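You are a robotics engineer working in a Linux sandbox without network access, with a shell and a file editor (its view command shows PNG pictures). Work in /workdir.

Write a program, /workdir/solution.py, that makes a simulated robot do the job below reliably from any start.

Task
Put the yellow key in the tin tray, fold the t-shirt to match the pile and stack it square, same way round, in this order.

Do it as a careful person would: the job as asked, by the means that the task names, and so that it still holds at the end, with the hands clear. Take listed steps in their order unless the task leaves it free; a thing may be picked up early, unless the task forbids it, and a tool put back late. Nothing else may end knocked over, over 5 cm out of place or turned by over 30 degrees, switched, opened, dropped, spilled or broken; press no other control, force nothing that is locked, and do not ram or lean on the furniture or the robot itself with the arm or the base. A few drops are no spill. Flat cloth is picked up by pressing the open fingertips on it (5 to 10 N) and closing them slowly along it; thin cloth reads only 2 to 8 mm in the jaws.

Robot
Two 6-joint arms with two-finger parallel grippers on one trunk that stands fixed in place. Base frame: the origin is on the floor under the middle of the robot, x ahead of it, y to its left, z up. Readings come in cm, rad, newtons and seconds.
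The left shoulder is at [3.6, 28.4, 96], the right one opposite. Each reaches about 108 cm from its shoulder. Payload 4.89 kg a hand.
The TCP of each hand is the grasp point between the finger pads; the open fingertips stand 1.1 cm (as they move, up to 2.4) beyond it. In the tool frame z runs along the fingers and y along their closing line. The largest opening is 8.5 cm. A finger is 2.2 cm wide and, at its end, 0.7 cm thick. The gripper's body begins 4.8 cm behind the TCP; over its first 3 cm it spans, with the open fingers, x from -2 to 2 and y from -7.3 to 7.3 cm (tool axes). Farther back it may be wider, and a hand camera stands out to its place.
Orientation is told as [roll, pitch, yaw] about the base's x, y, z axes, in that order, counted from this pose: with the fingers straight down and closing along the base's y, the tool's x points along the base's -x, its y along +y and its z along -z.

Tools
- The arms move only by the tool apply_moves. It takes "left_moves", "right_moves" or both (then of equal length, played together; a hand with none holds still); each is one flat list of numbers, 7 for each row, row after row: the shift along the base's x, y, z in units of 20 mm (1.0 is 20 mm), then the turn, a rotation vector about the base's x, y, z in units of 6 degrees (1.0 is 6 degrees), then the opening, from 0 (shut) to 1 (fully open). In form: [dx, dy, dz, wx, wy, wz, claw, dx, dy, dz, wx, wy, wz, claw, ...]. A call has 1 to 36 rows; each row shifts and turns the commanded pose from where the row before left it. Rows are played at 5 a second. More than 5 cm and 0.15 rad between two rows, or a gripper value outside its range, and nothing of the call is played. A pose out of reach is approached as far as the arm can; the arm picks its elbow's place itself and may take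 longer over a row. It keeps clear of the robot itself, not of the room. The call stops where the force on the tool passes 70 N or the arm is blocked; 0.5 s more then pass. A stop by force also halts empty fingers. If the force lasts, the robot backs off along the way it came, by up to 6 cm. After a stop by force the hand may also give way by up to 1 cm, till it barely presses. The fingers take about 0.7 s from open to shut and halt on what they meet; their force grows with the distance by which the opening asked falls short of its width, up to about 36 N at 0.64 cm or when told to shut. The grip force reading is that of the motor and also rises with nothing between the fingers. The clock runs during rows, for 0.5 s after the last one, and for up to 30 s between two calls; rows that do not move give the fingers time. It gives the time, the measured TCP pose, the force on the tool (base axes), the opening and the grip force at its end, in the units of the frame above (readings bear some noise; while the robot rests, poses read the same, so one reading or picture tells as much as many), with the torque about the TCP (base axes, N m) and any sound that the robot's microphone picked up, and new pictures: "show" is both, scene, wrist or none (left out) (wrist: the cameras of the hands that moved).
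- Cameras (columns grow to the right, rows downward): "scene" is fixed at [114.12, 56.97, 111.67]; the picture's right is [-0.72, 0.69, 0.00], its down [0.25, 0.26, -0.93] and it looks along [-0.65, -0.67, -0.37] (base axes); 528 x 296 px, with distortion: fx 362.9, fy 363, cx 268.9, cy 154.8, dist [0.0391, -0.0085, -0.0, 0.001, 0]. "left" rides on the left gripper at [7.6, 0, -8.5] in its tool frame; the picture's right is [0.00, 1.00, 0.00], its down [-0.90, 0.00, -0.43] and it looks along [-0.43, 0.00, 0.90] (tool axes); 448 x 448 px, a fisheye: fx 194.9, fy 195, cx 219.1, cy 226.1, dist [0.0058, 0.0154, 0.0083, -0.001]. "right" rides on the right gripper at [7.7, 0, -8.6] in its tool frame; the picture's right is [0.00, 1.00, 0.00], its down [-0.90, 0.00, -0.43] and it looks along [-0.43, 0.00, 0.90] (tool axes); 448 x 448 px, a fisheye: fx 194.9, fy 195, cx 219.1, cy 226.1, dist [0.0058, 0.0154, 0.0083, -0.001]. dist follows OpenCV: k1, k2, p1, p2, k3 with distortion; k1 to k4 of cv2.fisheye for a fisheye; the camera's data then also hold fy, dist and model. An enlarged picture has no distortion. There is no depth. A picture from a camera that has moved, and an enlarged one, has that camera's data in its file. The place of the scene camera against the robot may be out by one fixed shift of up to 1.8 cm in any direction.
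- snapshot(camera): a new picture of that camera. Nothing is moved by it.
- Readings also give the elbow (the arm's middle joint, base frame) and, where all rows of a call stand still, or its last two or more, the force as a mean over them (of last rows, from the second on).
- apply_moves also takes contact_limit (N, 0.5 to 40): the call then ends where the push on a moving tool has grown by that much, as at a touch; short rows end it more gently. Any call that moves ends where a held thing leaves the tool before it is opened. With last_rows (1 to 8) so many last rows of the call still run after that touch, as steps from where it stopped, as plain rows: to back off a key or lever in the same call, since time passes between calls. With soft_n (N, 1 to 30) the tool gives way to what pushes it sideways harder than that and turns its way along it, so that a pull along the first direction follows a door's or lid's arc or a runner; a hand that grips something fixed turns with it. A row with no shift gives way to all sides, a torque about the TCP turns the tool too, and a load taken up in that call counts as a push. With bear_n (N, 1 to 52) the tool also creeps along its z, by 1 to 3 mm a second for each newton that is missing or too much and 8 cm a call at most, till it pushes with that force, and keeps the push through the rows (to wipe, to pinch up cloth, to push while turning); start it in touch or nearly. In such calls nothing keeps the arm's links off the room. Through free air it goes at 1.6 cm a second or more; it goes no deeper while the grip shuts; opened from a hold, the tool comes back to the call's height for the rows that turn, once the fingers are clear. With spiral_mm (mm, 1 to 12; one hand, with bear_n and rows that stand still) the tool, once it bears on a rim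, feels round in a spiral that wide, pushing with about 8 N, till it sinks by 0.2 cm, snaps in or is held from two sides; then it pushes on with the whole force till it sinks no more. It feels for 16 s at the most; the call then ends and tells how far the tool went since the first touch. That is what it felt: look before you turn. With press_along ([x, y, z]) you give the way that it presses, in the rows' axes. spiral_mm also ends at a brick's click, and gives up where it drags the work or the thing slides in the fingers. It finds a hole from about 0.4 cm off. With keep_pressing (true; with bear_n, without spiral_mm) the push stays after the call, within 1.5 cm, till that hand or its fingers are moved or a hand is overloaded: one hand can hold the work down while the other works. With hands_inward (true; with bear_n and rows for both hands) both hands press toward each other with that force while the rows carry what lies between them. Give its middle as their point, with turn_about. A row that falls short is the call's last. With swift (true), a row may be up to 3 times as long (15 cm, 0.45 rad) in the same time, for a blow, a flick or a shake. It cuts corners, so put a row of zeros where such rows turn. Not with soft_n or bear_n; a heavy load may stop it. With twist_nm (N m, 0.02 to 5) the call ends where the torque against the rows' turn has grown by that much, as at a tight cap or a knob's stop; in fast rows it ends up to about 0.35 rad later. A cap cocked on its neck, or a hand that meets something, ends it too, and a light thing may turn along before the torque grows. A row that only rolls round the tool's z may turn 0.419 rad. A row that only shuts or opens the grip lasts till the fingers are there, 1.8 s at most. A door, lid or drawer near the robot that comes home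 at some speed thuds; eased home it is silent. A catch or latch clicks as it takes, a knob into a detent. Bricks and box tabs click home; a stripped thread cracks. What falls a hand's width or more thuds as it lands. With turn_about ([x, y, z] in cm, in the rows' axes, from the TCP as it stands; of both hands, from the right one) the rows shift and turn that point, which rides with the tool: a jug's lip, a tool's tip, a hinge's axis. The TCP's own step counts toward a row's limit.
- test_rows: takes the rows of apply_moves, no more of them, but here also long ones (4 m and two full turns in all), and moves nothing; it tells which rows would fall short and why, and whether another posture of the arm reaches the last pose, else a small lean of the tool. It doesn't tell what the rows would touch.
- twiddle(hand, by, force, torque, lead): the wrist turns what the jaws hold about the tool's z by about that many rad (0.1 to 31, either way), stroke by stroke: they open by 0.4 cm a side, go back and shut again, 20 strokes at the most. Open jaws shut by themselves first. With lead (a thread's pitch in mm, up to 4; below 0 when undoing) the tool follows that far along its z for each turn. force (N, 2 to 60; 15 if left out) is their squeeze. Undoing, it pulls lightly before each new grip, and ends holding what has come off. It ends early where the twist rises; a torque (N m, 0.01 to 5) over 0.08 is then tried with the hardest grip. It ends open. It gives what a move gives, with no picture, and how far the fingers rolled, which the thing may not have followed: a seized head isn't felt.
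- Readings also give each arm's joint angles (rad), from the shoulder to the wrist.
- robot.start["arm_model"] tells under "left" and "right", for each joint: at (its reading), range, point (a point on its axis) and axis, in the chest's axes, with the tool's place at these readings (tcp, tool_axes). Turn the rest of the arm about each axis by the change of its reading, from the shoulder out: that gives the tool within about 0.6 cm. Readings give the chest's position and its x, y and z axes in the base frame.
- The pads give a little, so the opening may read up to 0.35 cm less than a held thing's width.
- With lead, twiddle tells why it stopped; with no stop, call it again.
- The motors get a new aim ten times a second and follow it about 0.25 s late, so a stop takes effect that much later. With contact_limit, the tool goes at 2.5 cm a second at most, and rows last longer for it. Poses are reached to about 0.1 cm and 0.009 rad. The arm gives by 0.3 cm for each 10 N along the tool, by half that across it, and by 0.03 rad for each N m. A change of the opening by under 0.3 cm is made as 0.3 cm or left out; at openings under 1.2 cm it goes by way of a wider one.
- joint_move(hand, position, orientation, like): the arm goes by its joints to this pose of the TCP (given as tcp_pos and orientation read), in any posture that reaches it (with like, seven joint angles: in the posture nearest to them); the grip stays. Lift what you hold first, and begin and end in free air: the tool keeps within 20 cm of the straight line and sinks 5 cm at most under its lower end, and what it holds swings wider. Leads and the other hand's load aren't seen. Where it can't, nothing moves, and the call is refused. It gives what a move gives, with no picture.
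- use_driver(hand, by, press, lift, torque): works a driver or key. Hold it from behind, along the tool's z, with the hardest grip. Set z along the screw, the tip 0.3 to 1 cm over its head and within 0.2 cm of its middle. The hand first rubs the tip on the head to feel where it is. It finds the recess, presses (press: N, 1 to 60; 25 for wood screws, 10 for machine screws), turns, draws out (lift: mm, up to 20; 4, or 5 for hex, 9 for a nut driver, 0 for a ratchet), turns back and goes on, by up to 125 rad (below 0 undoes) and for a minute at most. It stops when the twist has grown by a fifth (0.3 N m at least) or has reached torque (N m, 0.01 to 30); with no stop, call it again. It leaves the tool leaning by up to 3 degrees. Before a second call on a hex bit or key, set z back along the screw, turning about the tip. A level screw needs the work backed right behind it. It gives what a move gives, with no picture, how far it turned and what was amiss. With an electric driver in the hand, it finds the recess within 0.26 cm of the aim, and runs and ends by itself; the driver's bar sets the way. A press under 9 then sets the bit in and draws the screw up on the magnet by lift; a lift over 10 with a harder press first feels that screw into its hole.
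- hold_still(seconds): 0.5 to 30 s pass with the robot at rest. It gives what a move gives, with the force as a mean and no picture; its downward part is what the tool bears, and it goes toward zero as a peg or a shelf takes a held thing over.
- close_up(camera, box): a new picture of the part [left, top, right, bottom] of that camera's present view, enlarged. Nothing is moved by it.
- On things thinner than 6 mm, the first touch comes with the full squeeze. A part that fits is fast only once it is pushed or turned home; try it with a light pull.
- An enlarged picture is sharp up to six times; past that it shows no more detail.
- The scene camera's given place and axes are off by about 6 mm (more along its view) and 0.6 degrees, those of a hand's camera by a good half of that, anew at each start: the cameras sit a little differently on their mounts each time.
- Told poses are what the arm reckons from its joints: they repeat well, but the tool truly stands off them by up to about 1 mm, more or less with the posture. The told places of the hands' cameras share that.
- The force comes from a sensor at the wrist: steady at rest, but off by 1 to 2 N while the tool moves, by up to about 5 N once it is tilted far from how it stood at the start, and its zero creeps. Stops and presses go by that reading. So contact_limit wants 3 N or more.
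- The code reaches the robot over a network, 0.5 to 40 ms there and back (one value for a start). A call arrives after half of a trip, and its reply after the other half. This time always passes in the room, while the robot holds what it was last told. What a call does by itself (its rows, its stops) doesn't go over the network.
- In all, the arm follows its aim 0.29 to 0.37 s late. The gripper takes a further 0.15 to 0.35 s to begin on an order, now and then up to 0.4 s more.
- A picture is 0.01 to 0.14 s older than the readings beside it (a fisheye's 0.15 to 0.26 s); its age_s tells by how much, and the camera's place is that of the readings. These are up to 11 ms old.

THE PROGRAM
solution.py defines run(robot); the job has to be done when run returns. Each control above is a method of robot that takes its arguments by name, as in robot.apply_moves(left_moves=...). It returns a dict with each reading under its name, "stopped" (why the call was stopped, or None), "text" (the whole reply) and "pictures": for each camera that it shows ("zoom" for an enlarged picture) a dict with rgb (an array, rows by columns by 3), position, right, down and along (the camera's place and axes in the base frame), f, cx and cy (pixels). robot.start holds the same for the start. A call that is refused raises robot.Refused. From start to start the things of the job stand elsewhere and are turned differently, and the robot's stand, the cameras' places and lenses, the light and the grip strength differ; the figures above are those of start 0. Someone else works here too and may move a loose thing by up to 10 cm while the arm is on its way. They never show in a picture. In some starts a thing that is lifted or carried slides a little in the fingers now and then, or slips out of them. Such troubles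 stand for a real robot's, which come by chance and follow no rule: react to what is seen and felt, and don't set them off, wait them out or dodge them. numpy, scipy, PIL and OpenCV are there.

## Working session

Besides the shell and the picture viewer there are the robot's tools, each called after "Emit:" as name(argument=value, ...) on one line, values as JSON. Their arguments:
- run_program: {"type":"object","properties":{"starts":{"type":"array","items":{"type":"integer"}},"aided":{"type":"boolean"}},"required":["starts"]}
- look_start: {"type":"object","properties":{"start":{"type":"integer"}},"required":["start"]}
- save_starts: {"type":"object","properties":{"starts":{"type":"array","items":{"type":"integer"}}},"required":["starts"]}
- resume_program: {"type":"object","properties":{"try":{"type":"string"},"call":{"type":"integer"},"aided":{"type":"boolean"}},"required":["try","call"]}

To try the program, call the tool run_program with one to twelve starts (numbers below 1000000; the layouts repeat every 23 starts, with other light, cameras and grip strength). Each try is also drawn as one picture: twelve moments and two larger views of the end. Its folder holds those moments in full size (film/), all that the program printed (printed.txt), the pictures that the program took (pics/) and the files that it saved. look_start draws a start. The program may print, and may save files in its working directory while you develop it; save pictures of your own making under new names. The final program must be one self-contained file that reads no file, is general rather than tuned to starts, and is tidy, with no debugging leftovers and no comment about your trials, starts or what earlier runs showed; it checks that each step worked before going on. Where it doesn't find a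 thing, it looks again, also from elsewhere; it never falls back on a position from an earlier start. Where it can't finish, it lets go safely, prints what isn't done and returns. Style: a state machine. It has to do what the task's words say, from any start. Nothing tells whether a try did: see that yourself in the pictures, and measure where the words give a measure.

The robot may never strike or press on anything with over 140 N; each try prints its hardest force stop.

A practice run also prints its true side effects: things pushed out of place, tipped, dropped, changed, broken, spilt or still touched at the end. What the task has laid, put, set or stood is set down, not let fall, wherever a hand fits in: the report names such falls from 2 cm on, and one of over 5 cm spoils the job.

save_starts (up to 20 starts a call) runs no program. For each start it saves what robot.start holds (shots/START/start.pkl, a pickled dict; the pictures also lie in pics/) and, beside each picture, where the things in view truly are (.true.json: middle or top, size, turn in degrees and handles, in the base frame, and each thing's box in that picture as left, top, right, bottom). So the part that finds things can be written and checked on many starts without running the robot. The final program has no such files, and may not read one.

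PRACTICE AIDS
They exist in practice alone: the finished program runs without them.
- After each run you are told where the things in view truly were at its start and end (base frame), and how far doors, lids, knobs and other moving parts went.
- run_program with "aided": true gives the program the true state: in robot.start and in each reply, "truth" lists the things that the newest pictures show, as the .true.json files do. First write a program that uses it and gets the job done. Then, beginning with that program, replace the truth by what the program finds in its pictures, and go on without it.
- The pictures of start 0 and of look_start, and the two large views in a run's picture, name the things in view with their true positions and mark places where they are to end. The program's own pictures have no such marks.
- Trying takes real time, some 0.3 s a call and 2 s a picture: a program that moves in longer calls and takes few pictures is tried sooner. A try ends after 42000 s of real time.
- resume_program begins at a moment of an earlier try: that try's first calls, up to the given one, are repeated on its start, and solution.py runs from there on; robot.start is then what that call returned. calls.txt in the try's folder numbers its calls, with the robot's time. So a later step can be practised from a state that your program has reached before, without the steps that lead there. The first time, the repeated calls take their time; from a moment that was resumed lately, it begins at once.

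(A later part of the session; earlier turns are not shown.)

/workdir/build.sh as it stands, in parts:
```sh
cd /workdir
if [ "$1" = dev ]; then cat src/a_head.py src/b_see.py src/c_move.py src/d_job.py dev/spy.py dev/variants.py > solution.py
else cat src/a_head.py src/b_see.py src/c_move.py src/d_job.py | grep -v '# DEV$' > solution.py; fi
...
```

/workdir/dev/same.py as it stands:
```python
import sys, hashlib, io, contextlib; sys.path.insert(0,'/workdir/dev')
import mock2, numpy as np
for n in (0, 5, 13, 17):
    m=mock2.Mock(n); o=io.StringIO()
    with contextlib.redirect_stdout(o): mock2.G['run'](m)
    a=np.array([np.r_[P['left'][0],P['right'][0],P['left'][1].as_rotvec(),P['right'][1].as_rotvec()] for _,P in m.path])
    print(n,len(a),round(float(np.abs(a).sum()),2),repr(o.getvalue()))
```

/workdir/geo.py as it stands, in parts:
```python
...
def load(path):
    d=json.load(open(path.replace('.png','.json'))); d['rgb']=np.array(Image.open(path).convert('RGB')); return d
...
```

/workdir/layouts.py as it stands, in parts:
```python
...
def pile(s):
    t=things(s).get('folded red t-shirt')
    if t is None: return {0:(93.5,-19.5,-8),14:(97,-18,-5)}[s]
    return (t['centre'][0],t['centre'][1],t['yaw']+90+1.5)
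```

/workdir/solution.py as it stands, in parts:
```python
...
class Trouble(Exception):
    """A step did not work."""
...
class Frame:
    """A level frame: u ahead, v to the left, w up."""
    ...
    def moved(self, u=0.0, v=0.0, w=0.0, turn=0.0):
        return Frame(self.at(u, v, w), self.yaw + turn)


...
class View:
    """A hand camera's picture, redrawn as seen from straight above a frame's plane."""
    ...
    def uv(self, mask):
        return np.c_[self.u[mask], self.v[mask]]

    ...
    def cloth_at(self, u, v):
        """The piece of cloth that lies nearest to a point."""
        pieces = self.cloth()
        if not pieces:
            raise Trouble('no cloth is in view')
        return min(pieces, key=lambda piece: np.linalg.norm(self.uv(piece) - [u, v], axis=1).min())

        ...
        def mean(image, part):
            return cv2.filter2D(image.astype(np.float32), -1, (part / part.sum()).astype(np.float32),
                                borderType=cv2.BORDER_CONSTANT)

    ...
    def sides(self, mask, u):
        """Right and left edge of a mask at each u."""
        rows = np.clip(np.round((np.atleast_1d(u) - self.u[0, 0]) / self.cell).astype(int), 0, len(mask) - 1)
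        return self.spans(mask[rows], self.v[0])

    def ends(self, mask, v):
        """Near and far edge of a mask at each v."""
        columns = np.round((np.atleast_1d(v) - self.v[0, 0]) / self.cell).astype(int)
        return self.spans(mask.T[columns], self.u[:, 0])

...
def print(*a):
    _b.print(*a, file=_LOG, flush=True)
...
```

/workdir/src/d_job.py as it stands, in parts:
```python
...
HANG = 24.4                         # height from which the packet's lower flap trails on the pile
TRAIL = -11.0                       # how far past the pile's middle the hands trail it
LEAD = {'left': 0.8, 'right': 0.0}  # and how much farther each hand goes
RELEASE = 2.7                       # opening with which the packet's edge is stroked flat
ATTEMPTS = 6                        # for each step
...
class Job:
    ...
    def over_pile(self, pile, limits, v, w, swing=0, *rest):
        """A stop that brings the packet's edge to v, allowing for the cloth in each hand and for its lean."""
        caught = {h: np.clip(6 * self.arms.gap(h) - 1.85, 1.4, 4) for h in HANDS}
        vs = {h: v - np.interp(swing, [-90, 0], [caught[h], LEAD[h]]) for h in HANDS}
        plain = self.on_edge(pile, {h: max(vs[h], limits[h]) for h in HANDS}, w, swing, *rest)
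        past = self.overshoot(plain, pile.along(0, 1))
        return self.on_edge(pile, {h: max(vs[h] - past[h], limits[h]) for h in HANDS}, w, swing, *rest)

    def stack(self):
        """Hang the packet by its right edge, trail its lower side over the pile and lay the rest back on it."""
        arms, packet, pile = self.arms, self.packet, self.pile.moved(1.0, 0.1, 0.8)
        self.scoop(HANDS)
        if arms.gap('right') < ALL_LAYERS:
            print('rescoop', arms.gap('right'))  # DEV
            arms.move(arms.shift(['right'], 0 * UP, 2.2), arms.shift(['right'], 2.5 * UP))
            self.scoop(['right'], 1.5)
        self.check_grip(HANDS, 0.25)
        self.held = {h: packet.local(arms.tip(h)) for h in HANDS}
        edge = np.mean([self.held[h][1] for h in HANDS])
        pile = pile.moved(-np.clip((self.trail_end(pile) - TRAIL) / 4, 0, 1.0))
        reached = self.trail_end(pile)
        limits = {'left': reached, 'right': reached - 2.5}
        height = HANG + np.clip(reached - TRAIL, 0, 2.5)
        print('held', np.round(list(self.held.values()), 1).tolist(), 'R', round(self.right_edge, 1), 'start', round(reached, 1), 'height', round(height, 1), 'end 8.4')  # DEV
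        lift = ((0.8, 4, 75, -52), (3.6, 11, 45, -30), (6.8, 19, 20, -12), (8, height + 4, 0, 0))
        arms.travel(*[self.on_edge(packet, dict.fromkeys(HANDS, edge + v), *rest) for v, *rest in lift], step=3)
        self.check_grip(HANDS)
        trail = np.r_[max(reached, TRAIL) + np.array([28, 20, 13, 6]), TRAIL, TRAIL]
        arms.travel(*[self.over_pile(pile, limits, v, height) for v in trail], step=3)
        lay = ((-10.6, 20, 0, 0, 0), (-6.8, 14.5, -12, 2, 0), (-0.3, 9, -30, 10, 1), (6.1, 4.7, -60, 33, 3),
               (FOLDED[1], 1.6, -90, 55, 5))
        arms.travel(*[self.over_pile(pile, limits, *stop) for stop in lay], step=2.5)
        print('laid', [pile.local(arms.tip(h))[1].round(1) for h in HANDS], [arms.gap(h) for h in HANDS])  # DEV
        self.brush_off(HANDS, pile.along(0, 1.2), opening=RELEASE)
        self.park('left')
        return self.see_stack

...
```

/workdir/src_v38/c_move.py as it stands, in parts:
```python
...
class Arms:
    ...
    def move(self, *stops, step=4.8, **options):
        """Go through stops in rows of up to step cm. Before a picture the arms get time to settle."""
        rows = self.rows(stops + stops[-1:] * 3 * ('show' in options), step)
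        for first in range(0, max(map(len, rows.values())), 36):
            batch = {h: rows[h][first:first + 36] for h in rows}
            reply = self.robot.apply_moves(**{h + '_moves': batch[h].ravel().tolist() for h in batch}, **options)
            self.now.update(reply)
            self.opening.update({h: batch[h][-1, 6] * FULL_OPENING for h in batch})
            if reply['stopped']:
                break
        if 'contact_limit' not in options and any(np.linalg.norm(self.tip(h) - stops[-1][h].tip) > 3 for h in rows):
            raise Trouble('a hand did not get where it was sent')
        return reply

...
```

```bash
cd /workdir; cat > dev/quad.py <<'EOF'
"""Edges of the final stack in the frame of the pile as the same camera saw it."""
import sys, glob, re, os, numpy as np
sys.path.insert(0,'/workdir')
from geo import *
import solution as S
def L(f):
    p=load(f)
    for k in ('position','right','down','along'): p[k]=np.array(p[k])
    return p
rows=[]
for run in sys.argv[1:]:
  for d in sorted(glob.glob(f'runs/{run}_start*')):
    n=int(d.split('start')[1]); t=open(d+'/log.txt').read()
    if '\noffset' not in t: continue
    m=re.findall(r'pile Frame\(origin=array\(\[(.*?)\]\), yaw=np.float64\((.*?)\)\)',t)[-1]
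    fr=S.Frame(np.array(m[0].split(','),float),float(m[1])).moved(0.35,0.35,1.75)
    v=S.View(L(sorted(glob.glob(d+'/pics/*_right.png'))[-1]),fr,(-22,22),(-22,22),0.1); c=v.cloth_at(0,0)
    r,l=v.sides(c,[-7,0,7]); near,far=v.ends(c,[7,0,-6]); uv=v.uv(c)
    tips=[uv[k*uv[:,1]>0,0].max() for k in (1,-1)]
    st=float(re.findall(r' start (\S+)',t)[-1])
    rows.append([int(run),n,n%23,st,*r,*l,*near,*tips])
rows=np.array(rows); f='%03d %3d L%2d start %5.1f right(near,mid,far) %5.1f %5.1f %5.1f left %4.1f %4.1f %4.1f near(l,m,r) %5.1f %5.1f %5.1f tips(l,r) %4.1f %4.1f'
for r in rows[np.argsort(rows[:,3])]:
    if r[3]>-10.9 or r[0]>=39: print(f%tuple(r))
for name,k in (('in reach',rows[:,3]<=-10.9),('in reach 039',(rows[:,3]<=-10.9)&(rows[:,0]>=39)),('limited',rows[:,3]>-10.9)):
    print(name,k.sum(),rows[k,4:].mean(0).round(1),rows[k,4:].std(0).round(1))
EOF
python3 dev/quad.py 031 032 033 039
```

```text
039 116 L 1 start -12.0 right(near,mid,far) -11.2 -11.9 -11.9 left 10.2  9.7  9.7 near(l,m,r) -11.4 -11.5 -12.6 tips(l,r) 11.4 11.3
039 123 L 8 start -12.0 right(near,mid,far)  -9.7 -10.1 -10.5 left 11.0 11.6 12.0 near(l,m,r) -11.8 -12.3 -12.4 tips(l,r) 12.5 11.9
039 125 L10 start -12.0 right(near,mid,far) -10.8 -11.5 -11.8 left 10.9 10.1 10.0 near(l,m,r) -10.9 -11.4 -12.6 tips(l,r) 13.2 12.2
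039 121 L 6 start -12.0 right(near,mid,far) -11.1 -11.5 -11.4 left 10.4  9.9 10.4 near(l,m,r) -10.8 -11.3 -11.6 tips(l,r) 13.9 12.4
039 120 L 5 start -12.0 right(near,mid,far) -10.6 -10.2 -10.4 left 10.6 11.0 11.4 near(l,m,r) -10.5 -11.5 -11.9 tips(l,r) 13.5 11.6
039 117 L 2 start -12.0 right(near,mid,far) -11.6 -12.3 -12.5 left 10.6 10.2 10.2 near(l,m,r) -11.3 -11.8 -12.5 tips(l,r) 13.8 12.4
039 118 L 3 start -12.0 right(near,mid,far) -10.6 -10.8 -10.9 left 10.5 10.9 11.8 near(l,m,r) -11.1 -11.0 -11.1 tips(l,r) 12.9 12.4
039  58 L12 start -12.0 right(near,mid,far) -10.7 -11.2 -11.6 left 11.0 10.3 10.4 near(l,m,r) -11.1 -11.6 -12.1 tips(l,r) 13.5 11.9
039  60 L14 start -11.0 right(near,mid,far) -11.3 -11.7 -11.6 left 11.1 10.3 10.3 near(l,m,r) -10.8 -11.6 -12.3 tips(l,r) 13.1 11.1
033  67 L21 start -10.5 right(near,mid,far) -12.9 -13.0 -12.4 left 10.9 10.7 10.8 near(l,m,r) -11.4 -11.5 -11.8 tips(l,r) 13.2 12.6
032  59 L13 start  -9.8 right(near,mid,far) -10.7 -10.9 -10.7 left 10.6 10.3 10.7 near(l,m,r) -12.0 -12.0 -12.8 tips(l,r) 12.6 12.4
039  59 L13 start  -9.5 right(near,mid,far) -12.0 -12.5 -12.6 left 10.8 10.7 11.1 near(l,m,r) -11.9 -12.0 -12.1 tips(l,r) 13.2 12.7
032  41 L18 start  -9.5 right(near,mid,far) -12.0 -12.4 -14.0 left 11.2 11.0 11.2 near(l,m,r) -12.2 -12.0 -11.9 tips(l,r) 13.1 12.2
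031  41 L18 start  -9.5 right(near,mid,far) -11.6 -12.0 -12.1 left 10.9 11.3 12.2 near(l,m,r) -12.1 -12.0 -11.5 tips(l,r) 12.8 12.9
031  36 L13 start  -9.0 right(near,mid,far) -12.5 -12.7 -12.4 left  9.9  9.7 10.3 near(l,m,r) -12.0 -12.1 -12.0 tips(l,r) 12.2 11.8
039  64 L18 start  -9.0 right(near,mid,far) -11.0 -11.8 -11.3 left 11.1 10.4 10.7 near(l,m,r) -11.9 -12.1 -13.1 tips(l,r) 12.0 11.6
033  64 L18 start  -9.0 right(near,mid,far) -11.8 -12.2 -12.8 left 10.8  9.9 10.3 near(l,m,r) -11.2 -11.2 -11.2 tips(l,r) 13.5 12.3
039  63 L17 start  -7.2 right(near,mid,far) -12.0 -12.8 -13.1 left 11.1 10.7 11.3 near(l,m,r) -12.1 -12.5 -13.0 tips(l,r) 13.3 12.2
032  40 L17 start  -6.8 right(near,mid,far) -11.4 -12.1 -11.7 left 10.7 10.8 11.7 near(l,m,r) -13.1 -12.8 -12.4 tips(l,r) 11.0 10.6
033  63 L17 start  -6.8 right(near,mid,far) -11.1 -11.9 -12.0 left 11.8 11.0 11.3 near(l,m,r) -12.6 -12.7 -13.4 tips(l,r) 12.7 12.0
031  40 L17 start  -6.8 right(near,mid,far) -12.0 -11.9 -11.5 left 10.9 11.5 12.9 near(l,m,r) -13.0 -12.3 -11.9 tips(l,r) 11.2 12.4
in reach 35 [-10.6 -11.1 -11.3  10.6  10.5  10.9 -11.1 -11.4 -11.9  13.1  12.3] [0.7 0.7 0.7 0.5 0.8 1.  0.5 0.3 0.6 0.6 0.6]
in reach 039 9 [-10.9 -11.3 -11.4  10.7  10.4  10.6 -11.1 -11.6 -12.2  13.1  11.9] [0.5 0.7 0.6 0.3 0.6 0.8 0.4 0.3 0.5 0.7 0.5]
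limited 12 [-11.8 -12.2 -12.3  10.8  10.6  11.2 -12.2 -12.1 -12.3  12.6  12.1] [0.6 0.5 0.8 0.4 0.5 0.7 0.5 0.4 0.7 0.8 0.6]
```

```bash
cd /workdir; for n in 60 64 120 63 58; do echo == $n; sed -n '/STATE take_key/,/STATE see_shirt/p' runs/039_start$n/log.txt | grep -v top_z | sed 's/real=[0-9]* //; s/STOP stopped in row/STOP/' | cut -c1-150 | head -${N:-17}; done
```

```text
== 60
STATE take_key 2.3
  #2 t=8.2 r [69.4, 0.9, 83.6] o=[0, 0, 45] f=[-1.4, -0.3, 0.5] gap=3.84 gf=0.0   PIC
  #3 t=9.5 r [69.0, 1.3, 79.4] o=[0, 0, 39] f=[-1.5, 0.0, 0.2] gap=3.81 gf=0.1   
  #4 t=11.8 r [69.0, 1.3, 76.3] o=[0, 0, 39] f=[-0.8, -1.5, 2.1] gap=3.84 gf=0.4 STOP 9 (right hand): the force on the tool changed by as much as was 
  #5 t=14.0 r [69.0, 1.3, 76.9] o=[0, 0, 39] f=[-1.0, 0.2, -0.2] gap=1.89 gf=20.1   
  #6 t=14.8 r [69.0, 1.3, 81.2] o=[0, 0, 39] f=[-1.0, -0.2, -0.1] gap=1.92 gf=0.0   
STATE put_key 14.8
  #7 t=15.4 r [69.1, 0.4, 81.2] o=[0, 0, 43] f=[-1.5, 0.4, -0.1] gap=1.22 gf=0.2 STOP 1 (right hand): the held thing left the tool; the commanded pose
put_key: a hand did not get where it was sent
TROUBLE Trouble('a hand did not get where it was sent')
  #8 t=16.6 r [67.0, 0.3, 93.2] o=[0, 0, 43] f=[-0.8, 0.0, -0.5] gap=1.22 gf=0.0   
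STATE check_key 16.6
  #9 t=19.1 r [59.8, -3.7, 93.4] o=[0, -10, 0] f=[-0.8, 0.6, 0.6] gap=8.51 gf=0.0   PIC
STATE take_key 19.1
  #10 t=22.5 r [69.2, 1.0, 83.8] o=[0, 0, 18] f=[-0.8, -0.4, -0.3] gap=3.81 gf=0.0   PIC
  #11 t=23.9 r [69.2, 0.9, 79.6] o=[0, 0, 18] f=[-0.5, 0.4, 0.4] gap=3.81 gf=0.1   
  #12 t=26.2 r [69.2, 1.0, 76.3] o=[0, 0, 18] f=[-1.1, 0.1, 0.9] gap=3.81 gf=0.0 STOP 9 (right hand): the force on the tool changed by as much as was 
== 64
STATE take_key 2.1
  #2 t=7.7 r [62.9, -18.0, 83.5] o=[0, 0, 6] f=[0.6, 0.3, -0.2] gap=3.77 gf=0.2   PIC
  #3 t=9.0 r [62.6, -17.9, 79.3] o=[0, 0, 9] f=[0.1, 0.0, -0.4] gap=3.77 gf=0.1   
  #4 t=11.1 r [62.6, -17.8, 76.3] o=[0, 0, 9] f=[-0.3, -0.7, 1.6] gap=3.77 gf=0.1 STOP 8 (right hand): the force on the tool changed by as much as was
  #5 t=13.2 r [62.6, -17.8, 76.8] o=[0, 0, 9] f=[-0.5, 0.2, -0.9] gap=1.88 gf=15.7   
  #6 t=13.9 r [62.6, -17.9, 81.2] o=[0, 0, 9] f=[-0.4, 0.7, -0.2] gap=1.88 gf=0.0   
STATE put_key 13.9
  #7 t=14.5 r [62.8, -18.7, 81.2] o=[0, 0, 12] f=[-1.1, 0.7, -0.7] gap=1.19 gf=0.1 STOP 1 (right hand): the held thing left the tool; the commanded po
put_key: a hand did not get where it was sent
TROUBLE Trouble('a hand did not get where it was sent')
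  #8 t=15.7 r [60.7, -18.7, 93.2] o=[0, 0, 12] f=[-0.2, 0.7, -0.8] gap=1.19 gf=0.2   
STATE check_key 15.7
  #9 t=17.3 r [51.2, -18.7, 93.3] o=[0, -10, 0] f=[-0.1, 0.8, -0.6] gap=8.47 gf=0.1   PIC
STATE take_key 17.3
  #10 t=20.9 r [61.1, -16.7, 83.9] o=[0, 0, 27] f=[-0.1, -0.2, -0.4] gap=3.83 gf=0.0   PIC
  #11 t=22.2 r [60.8, -16.7, 79.5] o=[0, 0, 27] f=[0.4, 0.7, -0.6] gap=3.83 gf=0.0   
  #12 t=24.5 r [61.0, -16.7, 76.3] o=[0, 0, 27] f=[0.4, 1.3, 0.2] gap=3.83 gf=0.2 STOP 9 (right hand): the force on the tool changed by as much as was
== 120
STATE take_key 2.4
  #2 t=8.2 r [64.1, 2.9, 83.8] o=[0, 0, 21] f=[-0.3, -0.1, 0.3] gap=3.85 gf=0.0   PIC
  #3 t=9.4 r [64.1, 3.2, 79.7] o=[0, 0, 21] f=[-0.1, 0.2, 0.5] gap=3.85 gf=0.1   
  #4 t=11.7 r [64.1, 3.1, 76.2] o=[0, 0, 21] f=[0.0, -0.2, 1.7] gap=3.85 gf=0.0 STOP 9 (right hand): the force on the tool changed by as much as was a
  #5 t=14.1 r [64.1, 3.2, 76.9] o=[0, 0, 21] f=[0.2, 0.0, -0.3] gap=2.0 gf=21.4   
  #6 t=15.1 r [64.1, 3.1, 81.1] o=[0, 0, 21] f=[0.5, 0.3, -0.1] gap=1.08 gf=0.1 STOP 1 (right hand): the held thing left the tool; the commanded pose 
take_key: the key is not in the fingers
TROUBLE Trouble('the key is not in the fingers')
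  #7 t=17.1 r [62.1, 3.1, 93.2] o=[0, 0, 21] f=[-0.3, 0.0, -0.4] gap=1.41 gf=0.1   
STATE check_key 17.1
  #8 t=18.9 r [54.5, -0.4, 93.7] o=[0, -10, 0] f=[0.4, 0.1, 0.2] gap=8.47 gf=0.1   PIC
STATE take_key 18.9
  #9 t=22.5 r [59.9, 1.8, 83.9] o=[0, 0, -6] f=[0.0, 0.1, 0.1] gap=3.76 gf=0.0   PIC
  #10 t=23.9 r [59.8, 1.7, 79.7] o=[0, 0, -6] f=[0.0, 0.1, 0.2] gap=3.76 gf=0.1   
  #11 t=26.2 r [59.8, 1.7, 76.3] o=[0, 0, -6] f=[-0.7, -0.5, 1.6] gap=3.76 gf=0.1 STOP 9 (right hand): the force on the tool changed by as much as was
  #12 t=28.6 r [59.8, 1.6, 76.9] o=[0, 0, -6] f=[0.1, 0.2, 0.0] gap=2.0 gf=21.0   
  #13 t=29.4 r [59.8, 1.7, 81.2] o=[0, 0, -6] f=[-0.1, 0.4, -0.8] gap=2.0 gf=21.5   
== 63
STATE take_key 2.6
  #2 t=8.5 r [69.1, -20.3, 83.9] o=[0, 0, -45] f=[-0.4, 0.3, -0.2] gap=3.84 gf=0.2   PIC
  #3 t=9.9 r [69.6, -20.4, 79.6] o=[0, 0, -42] f=[0.5, -0.5, 0.3] gap=3.84 gf=0.0   
  #4 t=12.2 r [69.6, -20.4, 76.2] o=[0, 0, -42] f=[-0.8, 0.5, 1.8] gap=3.84 gf=0.1 STOP 9 (right hand): the force on the tool changed by as much as wa
  #5 t=13.7 r [69.6, -20.5, 76.8] o=[0, 0, -42] f=[-0.2, -0.2, -0.2] gap=1.33 gf=0.0   
  #6 t=14.5 r [69.6, -20.5, 81.1] o=[0, 0, -42] f=[-0.1, -0.6, -0.7] gap=1.33 gf=0.0   
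take_key: the key is not in the fingers
TROUBLE Trouble('the key is not in the fingers')
  #7 t=15.8 r [67.6, -20.5, 93.2] o=[0, 0, -42] f=[0.2, -0.1, -0.7] gap=1.33 gf=0.1   
STATE check_key 15.8
  #8 t=18.2 r [54.7, -20.8, 93.7] o=[0, -10, 0] f=[0.6, 0.5, 0.1] gap=8.51 gf=0.1   PIC
STATE take_key 18.2
  #9 t=22.0 r [62.2, -17.4, 84.0] o=[0, 0, -39] f=[-0.2, -0.3, -0.3] gap=3.76 gf=0.0   PIC
  #10 t=23.4 r [62.3, -17.5, 79.6] o=[0, 0, -45] f=[-0.6, 0.2, 0.2] gap=3.76 gf=0.0   
  #11 t=25.7 r [62.4, -17.5, 76.2] o=[0, 0, -45] f=[-0.4, -0.4, 1.8] gap=3.76 gf=0.1 STOP 9 (right hand): the force on the tool changed by as much as 
  #12 t=28.0 r [62.3, -17.5, 76.8] o=[0, 0, -45] f=[-0.1, -0.1, -0.5] gap=1.86 gf=23.1   
  #13 t=28.8 r [62.3, -17.5, 81.1] o=[0, 0, -45] f=[-0.2, 0.5, -0.7] gap=1.86 gf=23.3   
== 58
STATE take_key 2.5
  #2 t=8.8 r [55.1, 2.6, 83.7] o=[0, 0, -6] f=[0.5, -0.4, -0.4] gap=3.85 gf=0.1   PIC
  #3 t=10.1 r [55.2, 2.7, 79.5] o=[0, 0, -3] f=[0.4, 0.0, -0.2] gap=3.85 gf=0.0   
  #4 t=12.3 r [55.2, 2.7, 76.2] o=[0, 0, -3] f=[0.4, 0.3, 0.7] gap=3.88 gf=0.2 STOP 9 (right hand): the force on the tool changed by as much as was as
  #5 t=14.6 r [55.2, 2.7, 76.9] o=[0, 0, -3] f=[0.1, -0.1, -0.9] gap=1.93 gf=20.1   
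  #6 t=15.4 r [55.2, 2.7, 81.2] o=[0, 0, -3] f=[0.7, 0.2, -0.9] gap=1.93 gf=20.1   
STATE put_key 15.4
  #7 t=18.8 r [60.2, -22.6, 81.3] o=[0, 0, -90] f=[0.6, 0.7, -0.6] gap=1.93 gf=19.8   PIC
  #8 t=20.6 r [59.8, -14.8, 78.8] o=[0, 0, -90] f=[0.1, 0.2, -0.3] gap=1.93 gf=19.7   
  #9 t=22.2 r [59.8, -14.8, 77.2] o=[0, 0, -90] f=[0.9, 0.0, 0.5] gap=1.93 gf=19.8 STOP 5 (right hand): the force on the tool changed by as much as wa
  #10 t=23.8 r [59.8, -14.9, 83.3] o=[0, 0, -90] f=[0.5, 0.1, -1.2] gap=3.45 gf=0.0   
STATE check_key 23.8
  #11 t=27.2 r [55.9, -16.8, 93.8] o=[0, -10, 0] f=[0.6, 0.0, -0.7] gap=8.53 gf=0.1   PIC
STATE see_shirt 27.2
```

```bash
cd /workdir; cp -r src src_v39; python3 - <<'EOF'
def edit(p,pairs):
    s=open(p).read()
    for a,b in pairs:
        assert s.count(a)==1,a
        s=s.replace(a,b)
    open(p,'w').write(s)
edit('src/c_move.py',[("raise Trouble('a hand did not get where it was sent')","raise Trouble(reply['stopped'] or 'a hand did not get where it was sent')")])
edit('src/d_job.py',[
("height = HANG + np.clip(reached - TRAIL, 0, 2.5)","height = HANG + max(reached - TRAIL, 0) / 3"),
("""RELEASE = 2.7 ""","""LAG = 0.6                           # how far the trailed side lags toward the robot; the held edge follows it
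RELEASE = 2.7 """),
("""        caught = {h: np.clip(6 * self""","""        pile = pile.moved(np.interp(swing, [-90, 0], [-LAG, 0]))
        caught = {h: np.clip(6 * self"""),
("self.pile.moved(1.0, 0.1, 0.8)","self.pile.moved(1.1, 0.2, 0.8)"),
])
EOF
sh build.sh; awk 'length>120' solution.py; grep -n -i -E "DEV|debug|trial|start [0-9]" solution.py; python3 -m pyflakes solution.py 2>&1 | head; python3 dev/same.py; sed -n '/def scoop/,/def check_grip/p;/def see_packet/,$p' solution.py
```

```text
python3.13: No module named pyflakes
0 397 151255.55 ''
5 402 157331.89 ''
13 411 160670.35 ''
17 401 151523.4 ''
    def scoop(self, hands, wider=0.0):
        """Take the packet's right edge: one finger pins the cloth, the other sweeps the edge up to it."""
        arms, width = self.arms, SCOOP + min(self.misses + wider, 2)
        edges, yaws = self.spots, {h: self.packet.yaw - SKEW[h] for h in HANDS}

        def tilt(gap):
            return np.degrees(np.arcsin(SCOOP_STEP / (max(gap, 0.8) + 0.7)))

        goals = arms.lean({h: Goal(edges[h] + rot(yaws[h]).apply([0, 2.5, 0]), rot(yaws[h], roll=tilt(width)))
                           for h in HANDS}, choices=level)
        jaws = {h: goals[h].attitude.apply([0, 1, 0]) for h in hands}
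        spots = {h: edges[h] + (width / 2 - 0.8) * jaws[h] for h in hands}
        for hand in set(HANDS) - set(hands):
            arms.move({hand: Goal(arms.tip(hand) + 0.3 * UP, goals[hand].attitude)})
        for hand in reversed(hands):
            above = min(9, arms.tip(hand)[2] - self.table)
            arms.move({hand: Goal(spots[hand] + above * UP, goals[hand].attitude, width)})
        arms.move({h: Goal(spots[h] + 2 * UP) for h in hands}, step=4)
        for hand in hands:
            arms.touch(hand, 4)
        pins = {h: arms.tip(h) + width / 2 * jaws[h] - 0.25 * UP for h in hands}

        def sweep(hand, gap, opening):
            roll = Rot.from_rotvec(np.cross(jaws[hand], UP) * (tilt(gap) - tilt(width)), degrees=True)
            longer = 0.0235 * ((width - 1.2) ** 2 - (gap - 1.2) ** 2)
            drawn = SCOOP_DRAW * (1 - gap / width) * (jaws[hand] - jaws[hand][2] * UP)
            tip = pins[hand] - drawn - max(gap, 0.6) / 2 * roll.apply(jaws[hand]) + longer * UP
            return Goal(tip, roll * goals[hand].attitude, opening)

        gaps = np.r_[width, np.linspace(width, 0, 7), 0, 0]
        arms.move(*[{h: sweep(h, gap, opening) for h in hands} for gap, opening in zip(gaps, gaps[1:])])

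    def check_grip(self, hands, thickness=0.1):
    def see_packet(self):
        """Check the packet's size, and find it and the pile with one camera, whose errors then cancel."""
        self.pile.origin[2] = self.table + PILE_HEIGHT - 0.8
        self.park('left')
        pictures = [self.look(right=place)['right'] for place in (self.pile.at(-8, 0, 30), self.packet.at(-8, -8, 30))]
        for _ in range(2):
            view = View(pictures[0], self.pile, (-22, 22), (-22, 22))
            self.pile, _, _ = rectangle(view, view.cloth_at(0, 0))
            view = View(pictures[1], self.packet.moved(w=0.8), (-22, 22), (-22, 22))
            self.packet, length, width = rectangle(view, view.cloth_at(0, 0))
            self.packet.origin[2] = self.table
        if length > 30 or width > 28:
            raise Trouble('the shirt is not folded to the size of the pile')
        us = np.array([2.0, 19.6]) - length / 2
        vs = view.sides(view.cloth_at(0, 0), np.maximum(us, 2.5 - length / 2))[0]
        self.spots = {h: view.frame.at(u, v, -0.8) for h, u, v in zip(HANDS, us, vs)}
        self.undone = self.undone[-1:]
        return self.stack

    def trail_end(self, pile):
        """How far to the right the left hand can carry its corner over the pile."""
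        for v in np.arange(TRAIL - 1, -3, 0.25):
            goal = self.arms.lean({'left': self.on_edge(pile, dict.fromkeys(HANDS, v), HANG)['left']})['left']
            if self.arms.spare('left', goal.tip, goal.attitude) > 0.2:
                return v
        raise Trouble('the pile is out of reach')

    def on_edge(self, frame, vs, w, swing=0, bend=0, onward=0.0):
        """A stop for both hands with the packet's edge between them."""
        return {h: Goal(frame.at(self.held[h][0], vs[h], w), hold(frame.yaw, swing, SKEW[h], bend),
                        onward=frame.along(0, onward)) for h in HANDS}

    def over_pile(self, pile, limits, v, w, swing=0, *rest):
        """A stop that brings the packet's edge to v, allowing for the cloth in each hand and for its lean."""
        pile = pile.moved(np.interp(swing, [-90, 0], [-LAG, 0]))
        caught = {h: np.clip(6 * self.arms.gap(h) - 1.85, 1.4, 4) for h in HANDS}
        vs = {h: v - np.interp(swing, [-90, 0], [caught[h], LEAD[h]]) for h in HANDS}
        plain = self.on_edge(pile, {h: max(vs[h], limits[h]) for h in HANDS}, w, swing, *rest)
        past = self.overshoot(plain, pile.along(0, 1))
        return self.on_edge(pile, {h: max(vs[h] - past[h], limits[h]) for h in HANDS}, w, swing, *rest)

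    def stack(self):
        """Hang the packet by its right edge, trail its lower side over the pile and lay the rest back on it."""
        arms, packet, pile = self.arms, self.packet, self.pile.moved(1.1, 0.2, 0.8)
        self.scoop(HANDS)
        if arms.gap('right') < ALL_LAYERS:
            arms.move(arms.shift(['right'], 0 * UP, 2.2), arms.shift(['right'], 2.5 * UP))
            self.scoop(['right'], 1.5)
        self.check_grip(HANDS, 0.25)
        self.held = {h: packet.local(arms.tip(h)) for h in HANDS}
        edge = np.mean([self.held[h][1] for h in HANDS])
        pile = pile.moved(-np.clip((self.trail_end(pile) - TRAIL) / 4, 0, 1.0))
        reached = self.trail_end(pile)
        limits = {'left': reached, 'right': reached - 2.5}
        height = HANG + max(reached - TRAIL, 0) / 3
        lift = ((0.8, 4, 75, -52), (3.6, 11, 45, -30), (6.8, 19, 20, -12), (8, height + 4, 0, 0))
        arms.travel(*[self.on_edge(packet, dict.fromkeys(HANDS, edge + v), *rest) for v, *rest in lift], step=3)
        self.check_grip(HANDS)
        trail = np.r_[max(reached, TRAIL) + np.array([28, 20, 13, 6]), TRAIL, TRAIL]
        arms.travel(*[self.over_pile(pile, limits, v, height) for v in trail], step=3)
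        lay = ((-10.6, 20, 0, 0, 0), (-6.8, 14.5, -12, 2, 0), (-0.3, 9, -30, 10, 1), (6.1, 4.7, -60, 33, 3),
               (FOLDED[1], 1.6, -90, 55, 5))
        arms.travel(*[self.over_pile(pile, limits, *stop) for stop in lay], step=2.5)
        self.brush_off(HANDS, pile.along(0, 1.2), opening=RELEASE)
        self.park('left')
        return self.see_stack

    def see_stack(self):
        """The print must show in the middle of the pile, and no cloth may lie far past the pile's edges."""
        picture = self.look(right=self.pile.at(-8, 0, 30))['right']
        view = View(picture, self.pile.moved(w=2), (-22, 22), (-22, 22))
        cloth = view.cloth_at(0, 0)
        motif = morph(cloth, cv2.MORPH_ERODE, 3) & view.pale
        if motif.sum() * view.cell ** 2 < 5:
            raise Trouble('the shirt does not lie front up')
        offset = view.uv(motif)[:, 1].mean()
        outline = np.percentile(view.uv(cloth), [0.5, 99.5], axis=0)
        if abs(offset) > TOLERANCE or np.any(np.abs(outline) > FOLDED + TOLERANCE):
            raise Trouble('the shirt does not lie square on the pile')
        self.undone = []
        return None


def run(robot):
    job = Job(robot)
    after_miss = {job.take_key: job.check_key, job.free_key: job.check_key, job.put_key: job.check_key,
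                  job.fold_right: job.see_half, job.fold_right_corner: job.see_half,
                  job.fold_left: job.see_strip, job.fold_left_corner: job.see_strip,
                  job.pull_strip: job.see_strip, job.fold_hem: job.see_strip, job.stack: job.see_packet}
    visits = Counter()
    state, failed = job.survey, None
    while state and job.misses < ATTEMPTS and visits[state] < 2 * ATTEMPTS:
        visits[state] += 1
        try:
            following = state()
            if state == failed or following not in visits:
                job.misses = 0
        except (Trouble, robot.Refused, ValueError, IndexError) as trouble:
            print(f'{state.__name__}: {trouble}')
            job.misses += 1
            failed, following = state, after_miss.get(state, state)
            with suppress(Trouble, robot.Refused):
                job.let_go()
        state = following
    if job.undone:
        print('Not done:', ', '.join(job.undone))
```

Emit:
run_program(starts=[127,128,129,130,131,132,133,134,135,136,137,138], aided=false)

```text
start 127: the program ran to its end; ended at 154 s after 70 calls; force stops 0; side effects: none; picture: runs/040_start127/film.png
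truly, at the start (base frame, cm): yellow key middle [57.2, 2.5, 74.9], turned -94.0 degrees; key tray top [60.0, -17.0, 74.4], turned -90.0 degrees; red t-shirt middle [80.7, 34.6, 74.2], its own corners (two of the hem, then the upper outer ends) [[54.8, 16.3, 74.2], [54.7, 52.7, 74.3], [93.3, 62.1, 74.3], [93.5, 7.2, 74.3]], the middle of its top edge [103.1, 34.7, 74.2], 100% lying open; tin tray middle [60.0, -17.0, 75.1], turned -90.0 degrees; folded red t-shirt middle [87.0, -17.1, 77.1], turned -80.0 degrees; folded red t-shirt middle [87.3, -17.2, 75.0], turned -83.0 degrees
truly, at the end (base frame, cm): yellow key middle [60.2, -17.1, 75.3], turned -180.0 degrees; red t-shirt middle [85.2, -17.5, 79.5], its own corners (two of the hem, then the upper outer ends) [[94.1, -9.6, 78.7], [98.5, -25.2, 78.0], [84.3, -14.2, 78.3], [89.1, -22.7, 80.0]], the middle of its top edge [97.5, -17.7, 78.7], 28% lying open; folded red t-shirt middle [87.0, -17.1, 77.1], turned -80.0 degrees; folded red t-shirt middle [87.3, -17.2, 75.0], turned -83.0 degrees; tin tray middle [60.0, -17.0, 75.1], turned -90.0 degrees
take_key: the key is not in the fingers

start 128: the program ran to its end; ended at 133 s after 57 calls; force stops 0; side effects: none; picture: runs/040_start128/film.png
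truly, at the start (base frame, cm): yellow key middle [74.3, -2.8, 74.9], turned -87.0 degrees; key tray top [70.0, -27.0, 74.4], turned -90.0 degrees; red t-shirt middle [93.1, 25.1, 74.2], its own corners (two of the hem, then the upper outer ends) [[63.5, 13.7, 74.2], [72.3, 49.0, 74.3], [112.0, 48.6, 74.3], [98.7, -4.6, 74.3]], the middle of its top edge [114.8, 19.6, 74.2], 100% lying open; tin tray middle [70.0, -27.0, 75.1], turned -90.0 degrees; folded red t-shirt middle [92.1, -30.3, 77.1], turned -98.0 degrees; folded red t-shirt middle [91.7, -31.8, 75.0], turned -101.0 degrees
truly, at the end (base frame, cm): yellow key middle [70.5, -26.9, 75.3], turned 180.0 degrees; key tray top [70.0, -27.0, 74.4], turned -90.0 degrees; red t-shirt middle [90.4, -29.2, 79.2], its own corners (two of the hem, then the upper outer ends) [[100.8, -21.0, 78.6], [99.3, -39.3, 78.3], [92.1, -29.6, 78.2], [93.3, -34.7, 79.3]], the middle of its top edge [102.8, -30.2, 78.3], 31% lying open; folded red t-shirt middle [92.1, -30.3, 77.1], turned -98.0 degrees; folded red t-shirt middle [91.7, -31.8, 75.0], turned -101.0 degrees; tin tray middle [70.0, -27.0, 75.1], turned -90.0 degrees

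start 129: the program ran to its end; ended at 131 s after 57 calls; force stops 0; side effects: none; picture: runs/040_start129/film.png
truly, at the start (base frame, cm): yellow key middle [67.3, -0.2, 74.9], turned 131.0 degrees; key tray top [70.0, -17.0, 74.4], turned -90.0 degrees; red t-shirt middle [93.3, 34.6, 74.2], its own corners (two of the hem, then the upper outer ends) [[65.2, 19.8, 74.2], [69.9, 56.0, 74.3], [109.4, 60.2, 74.3], [102.4, 5.7, 74.3]], the middle of its top edge [115.5, 31.7, 74.2], 100% lying open; tin tray middle [70.0, -17.0, 75.1], turned -90.0 degrees; folded red t-shirt middle [93.5, -16.5, 77.1], turned -73.0 degrees; folded red t-shirt middle [93.7, -16.7, 75.0], turned -76.0 degrees
truly, at the end (base frame, cm): yellow key middle [68.9, -16.9, 75.3], turned 180.0 degrees; key tray top [69.9, -17.0, 74.4], turned -90.0 degrees; red t-shirt middle [92.0, -16.5, 79.3], its own corners (two of the hem, then the upper outer ends) [[100.9, -5.4, 78.8], [104.9, -20.6, 78.3], [90.6, -15.2, 78.2], [96.4, -20.0, 79.5]], the middle of its top edge [103.8, -14.3, 79.1], 29% lying open; folded red t-shirt middle [93.5, -16.5, 77.1], turned -73.0 degrees; folded red t-shirt middle [93.7, -16.7, 75.0], turned -76.0 degrees; tin tray middle [69.9, -17.0, 75.1], turned -90.0 degrees

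start 130: the program ran to its end; ended at 128 s after 57 calls; force stops 0; side effects: none; picture: runs/040_start130/film.png
truly, at the start (base frame, cm): yellow key middle [60.9, -8.1, 74.9], turned 20.0 degrees; key tray top [60.0, -22.0, 74.4], turned -90.0 degrees; red t-shirt middle [77.4, 25.1, 74.2], its own corners (two of the hem, then the upper outer ends) [[51.9, 6.2, 74.2], [51.0, 42.7, 74.3], [89.4, 52.9, 74.3], [90.8, -2.0, 74.3]], the middle of its top edge [99.8, 25.7, 74.2], 100% lying open; tin tray middle [60.0, -22.0, 75.1], turned -90.0 degrees; folded red t-shirt middle [85.4, -21.5, 77.1], turned -107.0 degrees; folded red t-shirt middle [85.0, -22.4, 75.0], turned -109.0 degrees
truly, at the end (base frame, cm): yellow key middle [59.1, -22.3, 75.3], turned 0.0 degrees; key tray top [60.0, -22.0, 74.4], turned -90.0 degrees; red t-shirt middle [84.9, -21.1, 79.3], its own corners (two of the hem, then the upper outer ends) [[98.0, -17.8, 78.7], [93.7, -26.9, 78.3], [90.3, -17.1, 78.3], [87.3, -26.0, 79.8]], the middle of its top edge [96.4, -25.3, 78.5], 28% lying open; folded red t-shirt middle [85.4, -21.5, 77.1], turned -107.0 degrees; folded red t-shirt middle [85.0, -22.4, 75.0], turned -109.0 degrees; tin tray middle [60.0, -22.0, 75.1], turned -90.0 degrees

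start 131: the program ran to its end; ended at 129 s after 59 calls; force stops 0; side effects: none; picture: runs/040_start131/film.png
truly, at the start (base frame, cm): yellow key middle [54.5, -4.2, 74.9], turned 170.0 degrees; key tray top [55.0, -27.0, 74.4], turned -90.0 degrees; red t-shirt middle [76.1, 20.8, 74.2], its own corners (two of the hem, then the upper outer ends) [[50.3, 2.3, 74.2], [50.0, 38.8, 74.3], [88.5, 48.4, 74.3], [89.1, -6.5, 74.3]], the middle of its top edge [98.5, 21.0, 74.2], 100% lying open; tin tray middle [55.0, -27.0, 75.1], turned -90.0 degrees; folded red t-shirt middle [80.1, -27.6, 77.1], turned -76.0 degrees; folded red t-shirt middle [80.3, -27.7, 75.0], turned -79.0 degrees
truly, at the end (base frame, cm): yellow key middle [54.6, -27.0, 75.3], turned 180.0 degrees; key tray top [55.0, -27.0, 74.4], turned -90.0 degrees; red t-shirt middle [79.2, -27.2, 79.3], its own corners (two of the hem, then the upper outer ends) [[87.9, -16.2, 78.6], [91.7, -31.8, 78.3], [80.4, -23.8, 78.2], [84.1, -30.4, 79.1]], the middle of its top edge [91.1, -24.8, 78.3], 29% lying open; folded red t-shirt middle [80.1, -27.6, 77.1], turned -76.0 degrees; folded red t-shirt middle [80.3, -27.7, 75.0], turned -79.0 degrees; tin tray middle [55.0, -27.0, 75.1], turned -90.0 degrees

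start 132: the program ran to its end; ended at 130 s after 57 calls; force stops 0; side effects: none; picture: runs/040_start132/film.png
truly, at the start (base frame, cm): yellow key middle [67.9, -19.0, 74.9], turned 48.0 degrees; key tray top [60.0, -32.0, 74.4], turned -90.0 degrees; red t-shirt middle [83.6, 19.0, 74.2], its own corners (two of the hem, then the upper outer ends) [[56.3, 2.8, 74.2], [59.1, 39.1, 74.3], [98.3, 45.4, 74.3], [94.2, -9.3, 74.3]], the middle of its top edge [105.9, 17.3, 74.2], 100% lying open; tin tray middle [60.0, -32.0, 75.1], turned -90.0 degrees
truly, at the end (base frame, cm): yellow key middle [59.8, -31.9, 75.3], turned -4.0 degrees; key tray top [60.0, -32.0, 74.4], turned -90.0 degrees; red t-shirt middle [91.9, -27.6, 79.5], its own corners (two of the hem, then the upper outer ends) [[101.7, -19.9, 78.7], [101.7, -31.2, 78.5], [94.9, -24.0, 78.2], [94.6, -30.6, 80.4]], the middle of its top edge [104.8, -26.3, 78.3], 28% lying open; folded red t-shirt middle [93.7, -27.3, 77.1], turned -84.0 degrees; folded red t-shirt middle [94.0, -27.7, 75.0], turned -87.0 degrees; tin tray middle [60.0, -32.0, 75.1], turned -90.0 degrees

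start 133: the program ran to its end; ended at 130 s after 57 calls; force stops 0; side effects: none; picture: runs/040_start133/film.png
truly, at the start (base frame, cm): yellow key middle [60.3, -18.5, 74.9], turned 97.0 degrees; key tray top [59.6, -29.1, 74.4], turned -141.0 degrees; red t-shirt middle [79.0, 18.0, 74.2], its own corners (two of the hem, then the upper outer ends) [[54.3, -1.8, 74.2], [51.9, 34.6, 74.3], [89.9, 46.2, 74.3], [93.4, -8.5, 74.3]], the middle of its top edge [101.4, 19.5, 74.2], 100% lying open; tin tray middle [59.6, -29.1, 75.1], turned -141.0 degrees; folded red t-shirt middle [90.1, -29.8, 77.1], turned -91.0 degrees; folded red t-shirt middle [89.8, -30.8, 75.0], turned -94.0 degrees
truly, at the end (base frame, cm): yellow key middle [59.5, -29.3, 75.3], turned 127.0 degrees; key tray top [59.6, -29.1, 74.4], turned -141.0 degrees; red t-shirt middle [88.8, -30.2, 79.3], its own corners (two of the hem, then the upper outer ends) [[100.3, -22.8, 78.8], [99.1, -35.8, 78.3], [93.3, -28.3, 78.2], [91.4, -34.4, 79.4]], the middle of its top edge [101.2, -29.3, 78.5], 29% lying open; folded red t-shirt middle [90.1, -29.8, 77.1], turned -91.0 degrees; folded red t-shirt middle [89.8, -30.8, 75.0], turned -94.0 degrees; tin tray middle [59.6, -29.1, 75.1], turned -141.0 degrees

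start 134: the program ran to its end; ended at 126 s after 57 calls; force stops 0; side effects: none; picture: runs/040_start134/film.png
truly, at the start (base frame, cm): yellow key middle [63.8, -14.2, 74.9], turned -135.0 degrees; key tray top [60.0, -27.0, 74.4], turned -90.0 degrees; red t-shirt middle [83.9, 25.5, 74.2], its own corners (two of the hem, then the upper outer ends) [[55.7, 11.0, 74.2], [60.7, 47.1, 74.3], [100.2, 50.9, 74.3], [92.7, -3.5, 74.3]], the middle of its top edge [106.1, 22.4, 74.2], 100% lying open; tin tray middle [60.0, -27.0, 75.1], turned -90.0 degrees; folded red t-shirt middle [87.5, -22.5, 77.1], turned -86.0 degrees; folded red t-shirt middle [87.5, -23.1, 75.0], turned -89.0 degrees
truly, at the end (base frame, cm): yellow key middle [60.1, -27.5, 75.3], turned 178.0 degrees; key tray top [60.0, -27.0, 74.4], turned -90.0 degrees; red t-shirt middle [86.6, -22.2, 79.4], its own corners (two of the hem, then the upper outer ends) [[95.5, -13.1, 78.7], [97.5, -28.3, 78.3], [88.5, -19.9, 78.2], [89.5, -26.6, 79.1]], the middle of its top edge [99.0, -21.2, 78.5], 29% lying open; folded red t-shirt middle [87.5, -22.5, 77.1], turned -86.0 degrees; folded red t-shirt middle [87.5, -23.1, 75.0], turned -89.0 degrees; tin tray middle [60.0, -27.0, 75.1], turned -90.0 degrees

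start 135: the program ran to its end; ended at 128 s after 57 calls; force stops 0; side effects: none; picture: runs/040_start135/film.png
truly, at the start (base frame, cm): yellow key middle [60.3, -4.4, 74.9], turned 10.0 degrees; key tray top [65.0, -27.0, 74.4], turned -90.0 degrees; red t-shirt middle [86.3, 26.0, 74.2], its own corners (two of the hem, then the upper outer ends) [[63.9, 3.5, 74.2], [57.5, 39.4, 74.3], [94.0, 55.3, 74.3], [103.6, 1.2, 74.3]], the middle of its top edge [108.3, 30.0, 74.2], 100% lying open; tin tray middle [65.0, -27.0, 75.1], turned -90.0 degrees; folded red t-shirt middle [88.0, -24.8, 77.1], turned -114.0 degrees; folded red t-shirt middle [87.5, -25.1, 75.0], turned -117.0 degrees
truly, at the end (base frame, cm): yellow key middle [64.8, -26.7, 75.3], turned -2.0 degrees; key tray top [65.0, -27.0, 74.4], turned -90.0 degrees; red t-shirt middle [87.6, -23.9, 79.4], its own corners (two of the hem, then the upper outer ends) [[100.7, -19.7, 78.7], [95.3, -34.2, 79.5], [90.7, -24.1, 78.2], [88.6, -28.6, 80.4]], the middle of its top edge [98.8, -28.3, 78.8], 30% lying open; folded red t-shirt middle [88.0, -24.8, 77.1], turned -114.0 degrees; folded red t-shirt middle [87.5, -25.1, 75.0], turned -117.0 degrees; tin tray middle [65.0, -27.0, 75.1], turned -90.0 degrees
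truly, parts that move: flat card box inner wall turns from 90 (shut) to 0 (open) degrees: -0 at the start, -0 to -0 on the way, -0 at the end

start 136: the program ran to its end; ended at 158 s after 70 calls; force stops 0; side effects: none; picture: runs/040_start136/film.png
truly, at the start (base frame, cm): yellow key middle [67.2, -3.7, 74.9], turned -78.0 degrees; key tray top [60.0, -27.0, 74.4], turned -90.0 degrees; red t-shirt middle [76.6, 23.6, 74.2], its own corners (two of the hem, then the upper outer ends) [[50.7, 5.3, 74.2], [50.6, 41.7, 74.3], [89.2, 51.1, 74.3], [89.4, -3.8, 74.3]], the middle of its top edge [99.0, 23.7, 74.2], 100% lying open; tin tray middle [60.0, -27.0, 75.1], turned -90.0 degrees
truly, at the end (base frame, cm): yellow key middle [59.6, -26.1, 75.3], turned -4.0 degrees; key tray top [60.0, -27.0, 74.4], turned -90.0 degrees; red t-shirt middle [90.0, -22.1, 79.4], its own corners (two of the hem, then the upper outer ends) [[98.0, -12.3, 78.8], [100.5, -27.1, 78.4], [91.4, -18.9, 78.2], [95.1, -25.4, 80.0]], the middle of its top edge [102.7, -20.5, 78.2], 29% lying open; folded red t-shirt middle [90.8, -22.3, 77.1], turned -80.0 degrees; folded red t-shirt middle [91.0, -22.5, 75.0], turned -83.0 degrees; tin tray middle [60.0, -27.0, 75.1], turned -90.0 degrees; switch carton middle [67.0, 82.0, 74.9], turned -96.0 degrees
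fold_hem: the fingers have pinched too little cloth

start 137: the program ran to its end; ended at 131 s after 57 calls; force stops 0; side effects: none; picture: runs/040_start137/film.png
truly, at the start (base frame, cm): yellow key middle [57.2, -12.0, 74.9], turned -127.0 degrees; key tray top [55.0, -27.0, 74.4], turned -90.0 degrees; red t-shirt middle [80.1, 23.1, 74.2], its own corners (two of the hem, then the upper outer ends) [[55.7, 2.7, 74.2], [52.7, 39.1, 74.3], [90.5, 51.5, 74.3], [95.0, -3.2, 74.3]], the middle of its top edge [102.4, 24.9, 74.2], 100% lying open; tin tray middle [55.0, -27.0, 75.1], turned -90.0 degrees; folded red t-shirt middle [82.1, -27.7, 77.1], turned -77.0 degrees; folded red t-shirt middle [82.3, -27.8, 75.0], turned -80.0 degrees
truly, at the end (base frame, cm): yellow key middle [55.3, -27.2, 75.3], turned 178.0 degrees; key tray top [55.0, -27.0, 74.4], turned -90.0 degrees; red t-shirt middle [81.1, -27.2, 79.3], its own corners (two of the hem, then the upper outer ends) [[88.3, -14.5, 78.4], [93.3, -31.5, 78.3], [83.2, -23.4, 78.2], [84.3, -29.5, 79.1]], the middle of its top edge [93.5, -24.9, 78.2], 30% lying open; folded red t-shirt middle [82.1, -27.7, 77.1], turned -77.0 degrees; folded red t-shirt middle [82.3, -27.8, 75.0], turned -80.0 degrees; tin tray middle [55.0, -27.0, 75.1], turned -90.0 degrees; switch carton middle [62.0, 82.0, 74.9], turned -96.0 degrees

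start 138: the program ran to its end; ended at 126 s after 57 calls; force stops 0; side effects: none; picture: runs/040_start138/film.png
truly, at the start (base frame, cm): yellow key middle [67.5, -15.9, 74.9], turned 66.0 degrees; key tray top [65.0, -27.0, 74.4], turned -90.0 degrees; red t-shirt middle [88.1, 22.0, 74.2], its own corners (two of the hem, then the upper outer ends) [[63.5, 2.0, 74.2], [60.9, 38.3, 74.3], [98.8, 50.3, 74.3], [102.8, -4.4, 74.3]], the middle of its top edge [110.4, 23.7, 74.2], 100% lying open; tin tray middle [65.0, -27.0, 75.1], turned -90.0 degrees; folded red t-shirt middle [91.4, -22.3, 77.1], turned -92.0 degrees; folded red t-shirt middle [91.1, -23.4, 75.0], turned -95.0 degrees
truly, at the end (base frame, cm): yellow key middle [64.8, -26.8, 75.3], turned 0.0 degrees; key tray top [65.0, -27.0, 74.4], turned -90.0 degrees; red t-shirt middle [91.0, -22.4, 79.3], its own corners (two of the hem, then the upper outer ends) [[101.9, -14.0, 78.9], [101.3, -28.8, 78.3], [94.4, -19.8, 78.2], [93.4, -27.4, 79.4]], the middle of its top edge [103.4, -22.3, 78.3], 29% lying open; folded red t-shirt middle [91.4, -22.3, 77.1], turned -92.0 degrees; folded red t-shirt middle [91.1, -23.4, 75.0], turned -95.0 degrees; tin tray middle [65.0, -27.0, 75.1], turned -90.0 degrees
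```

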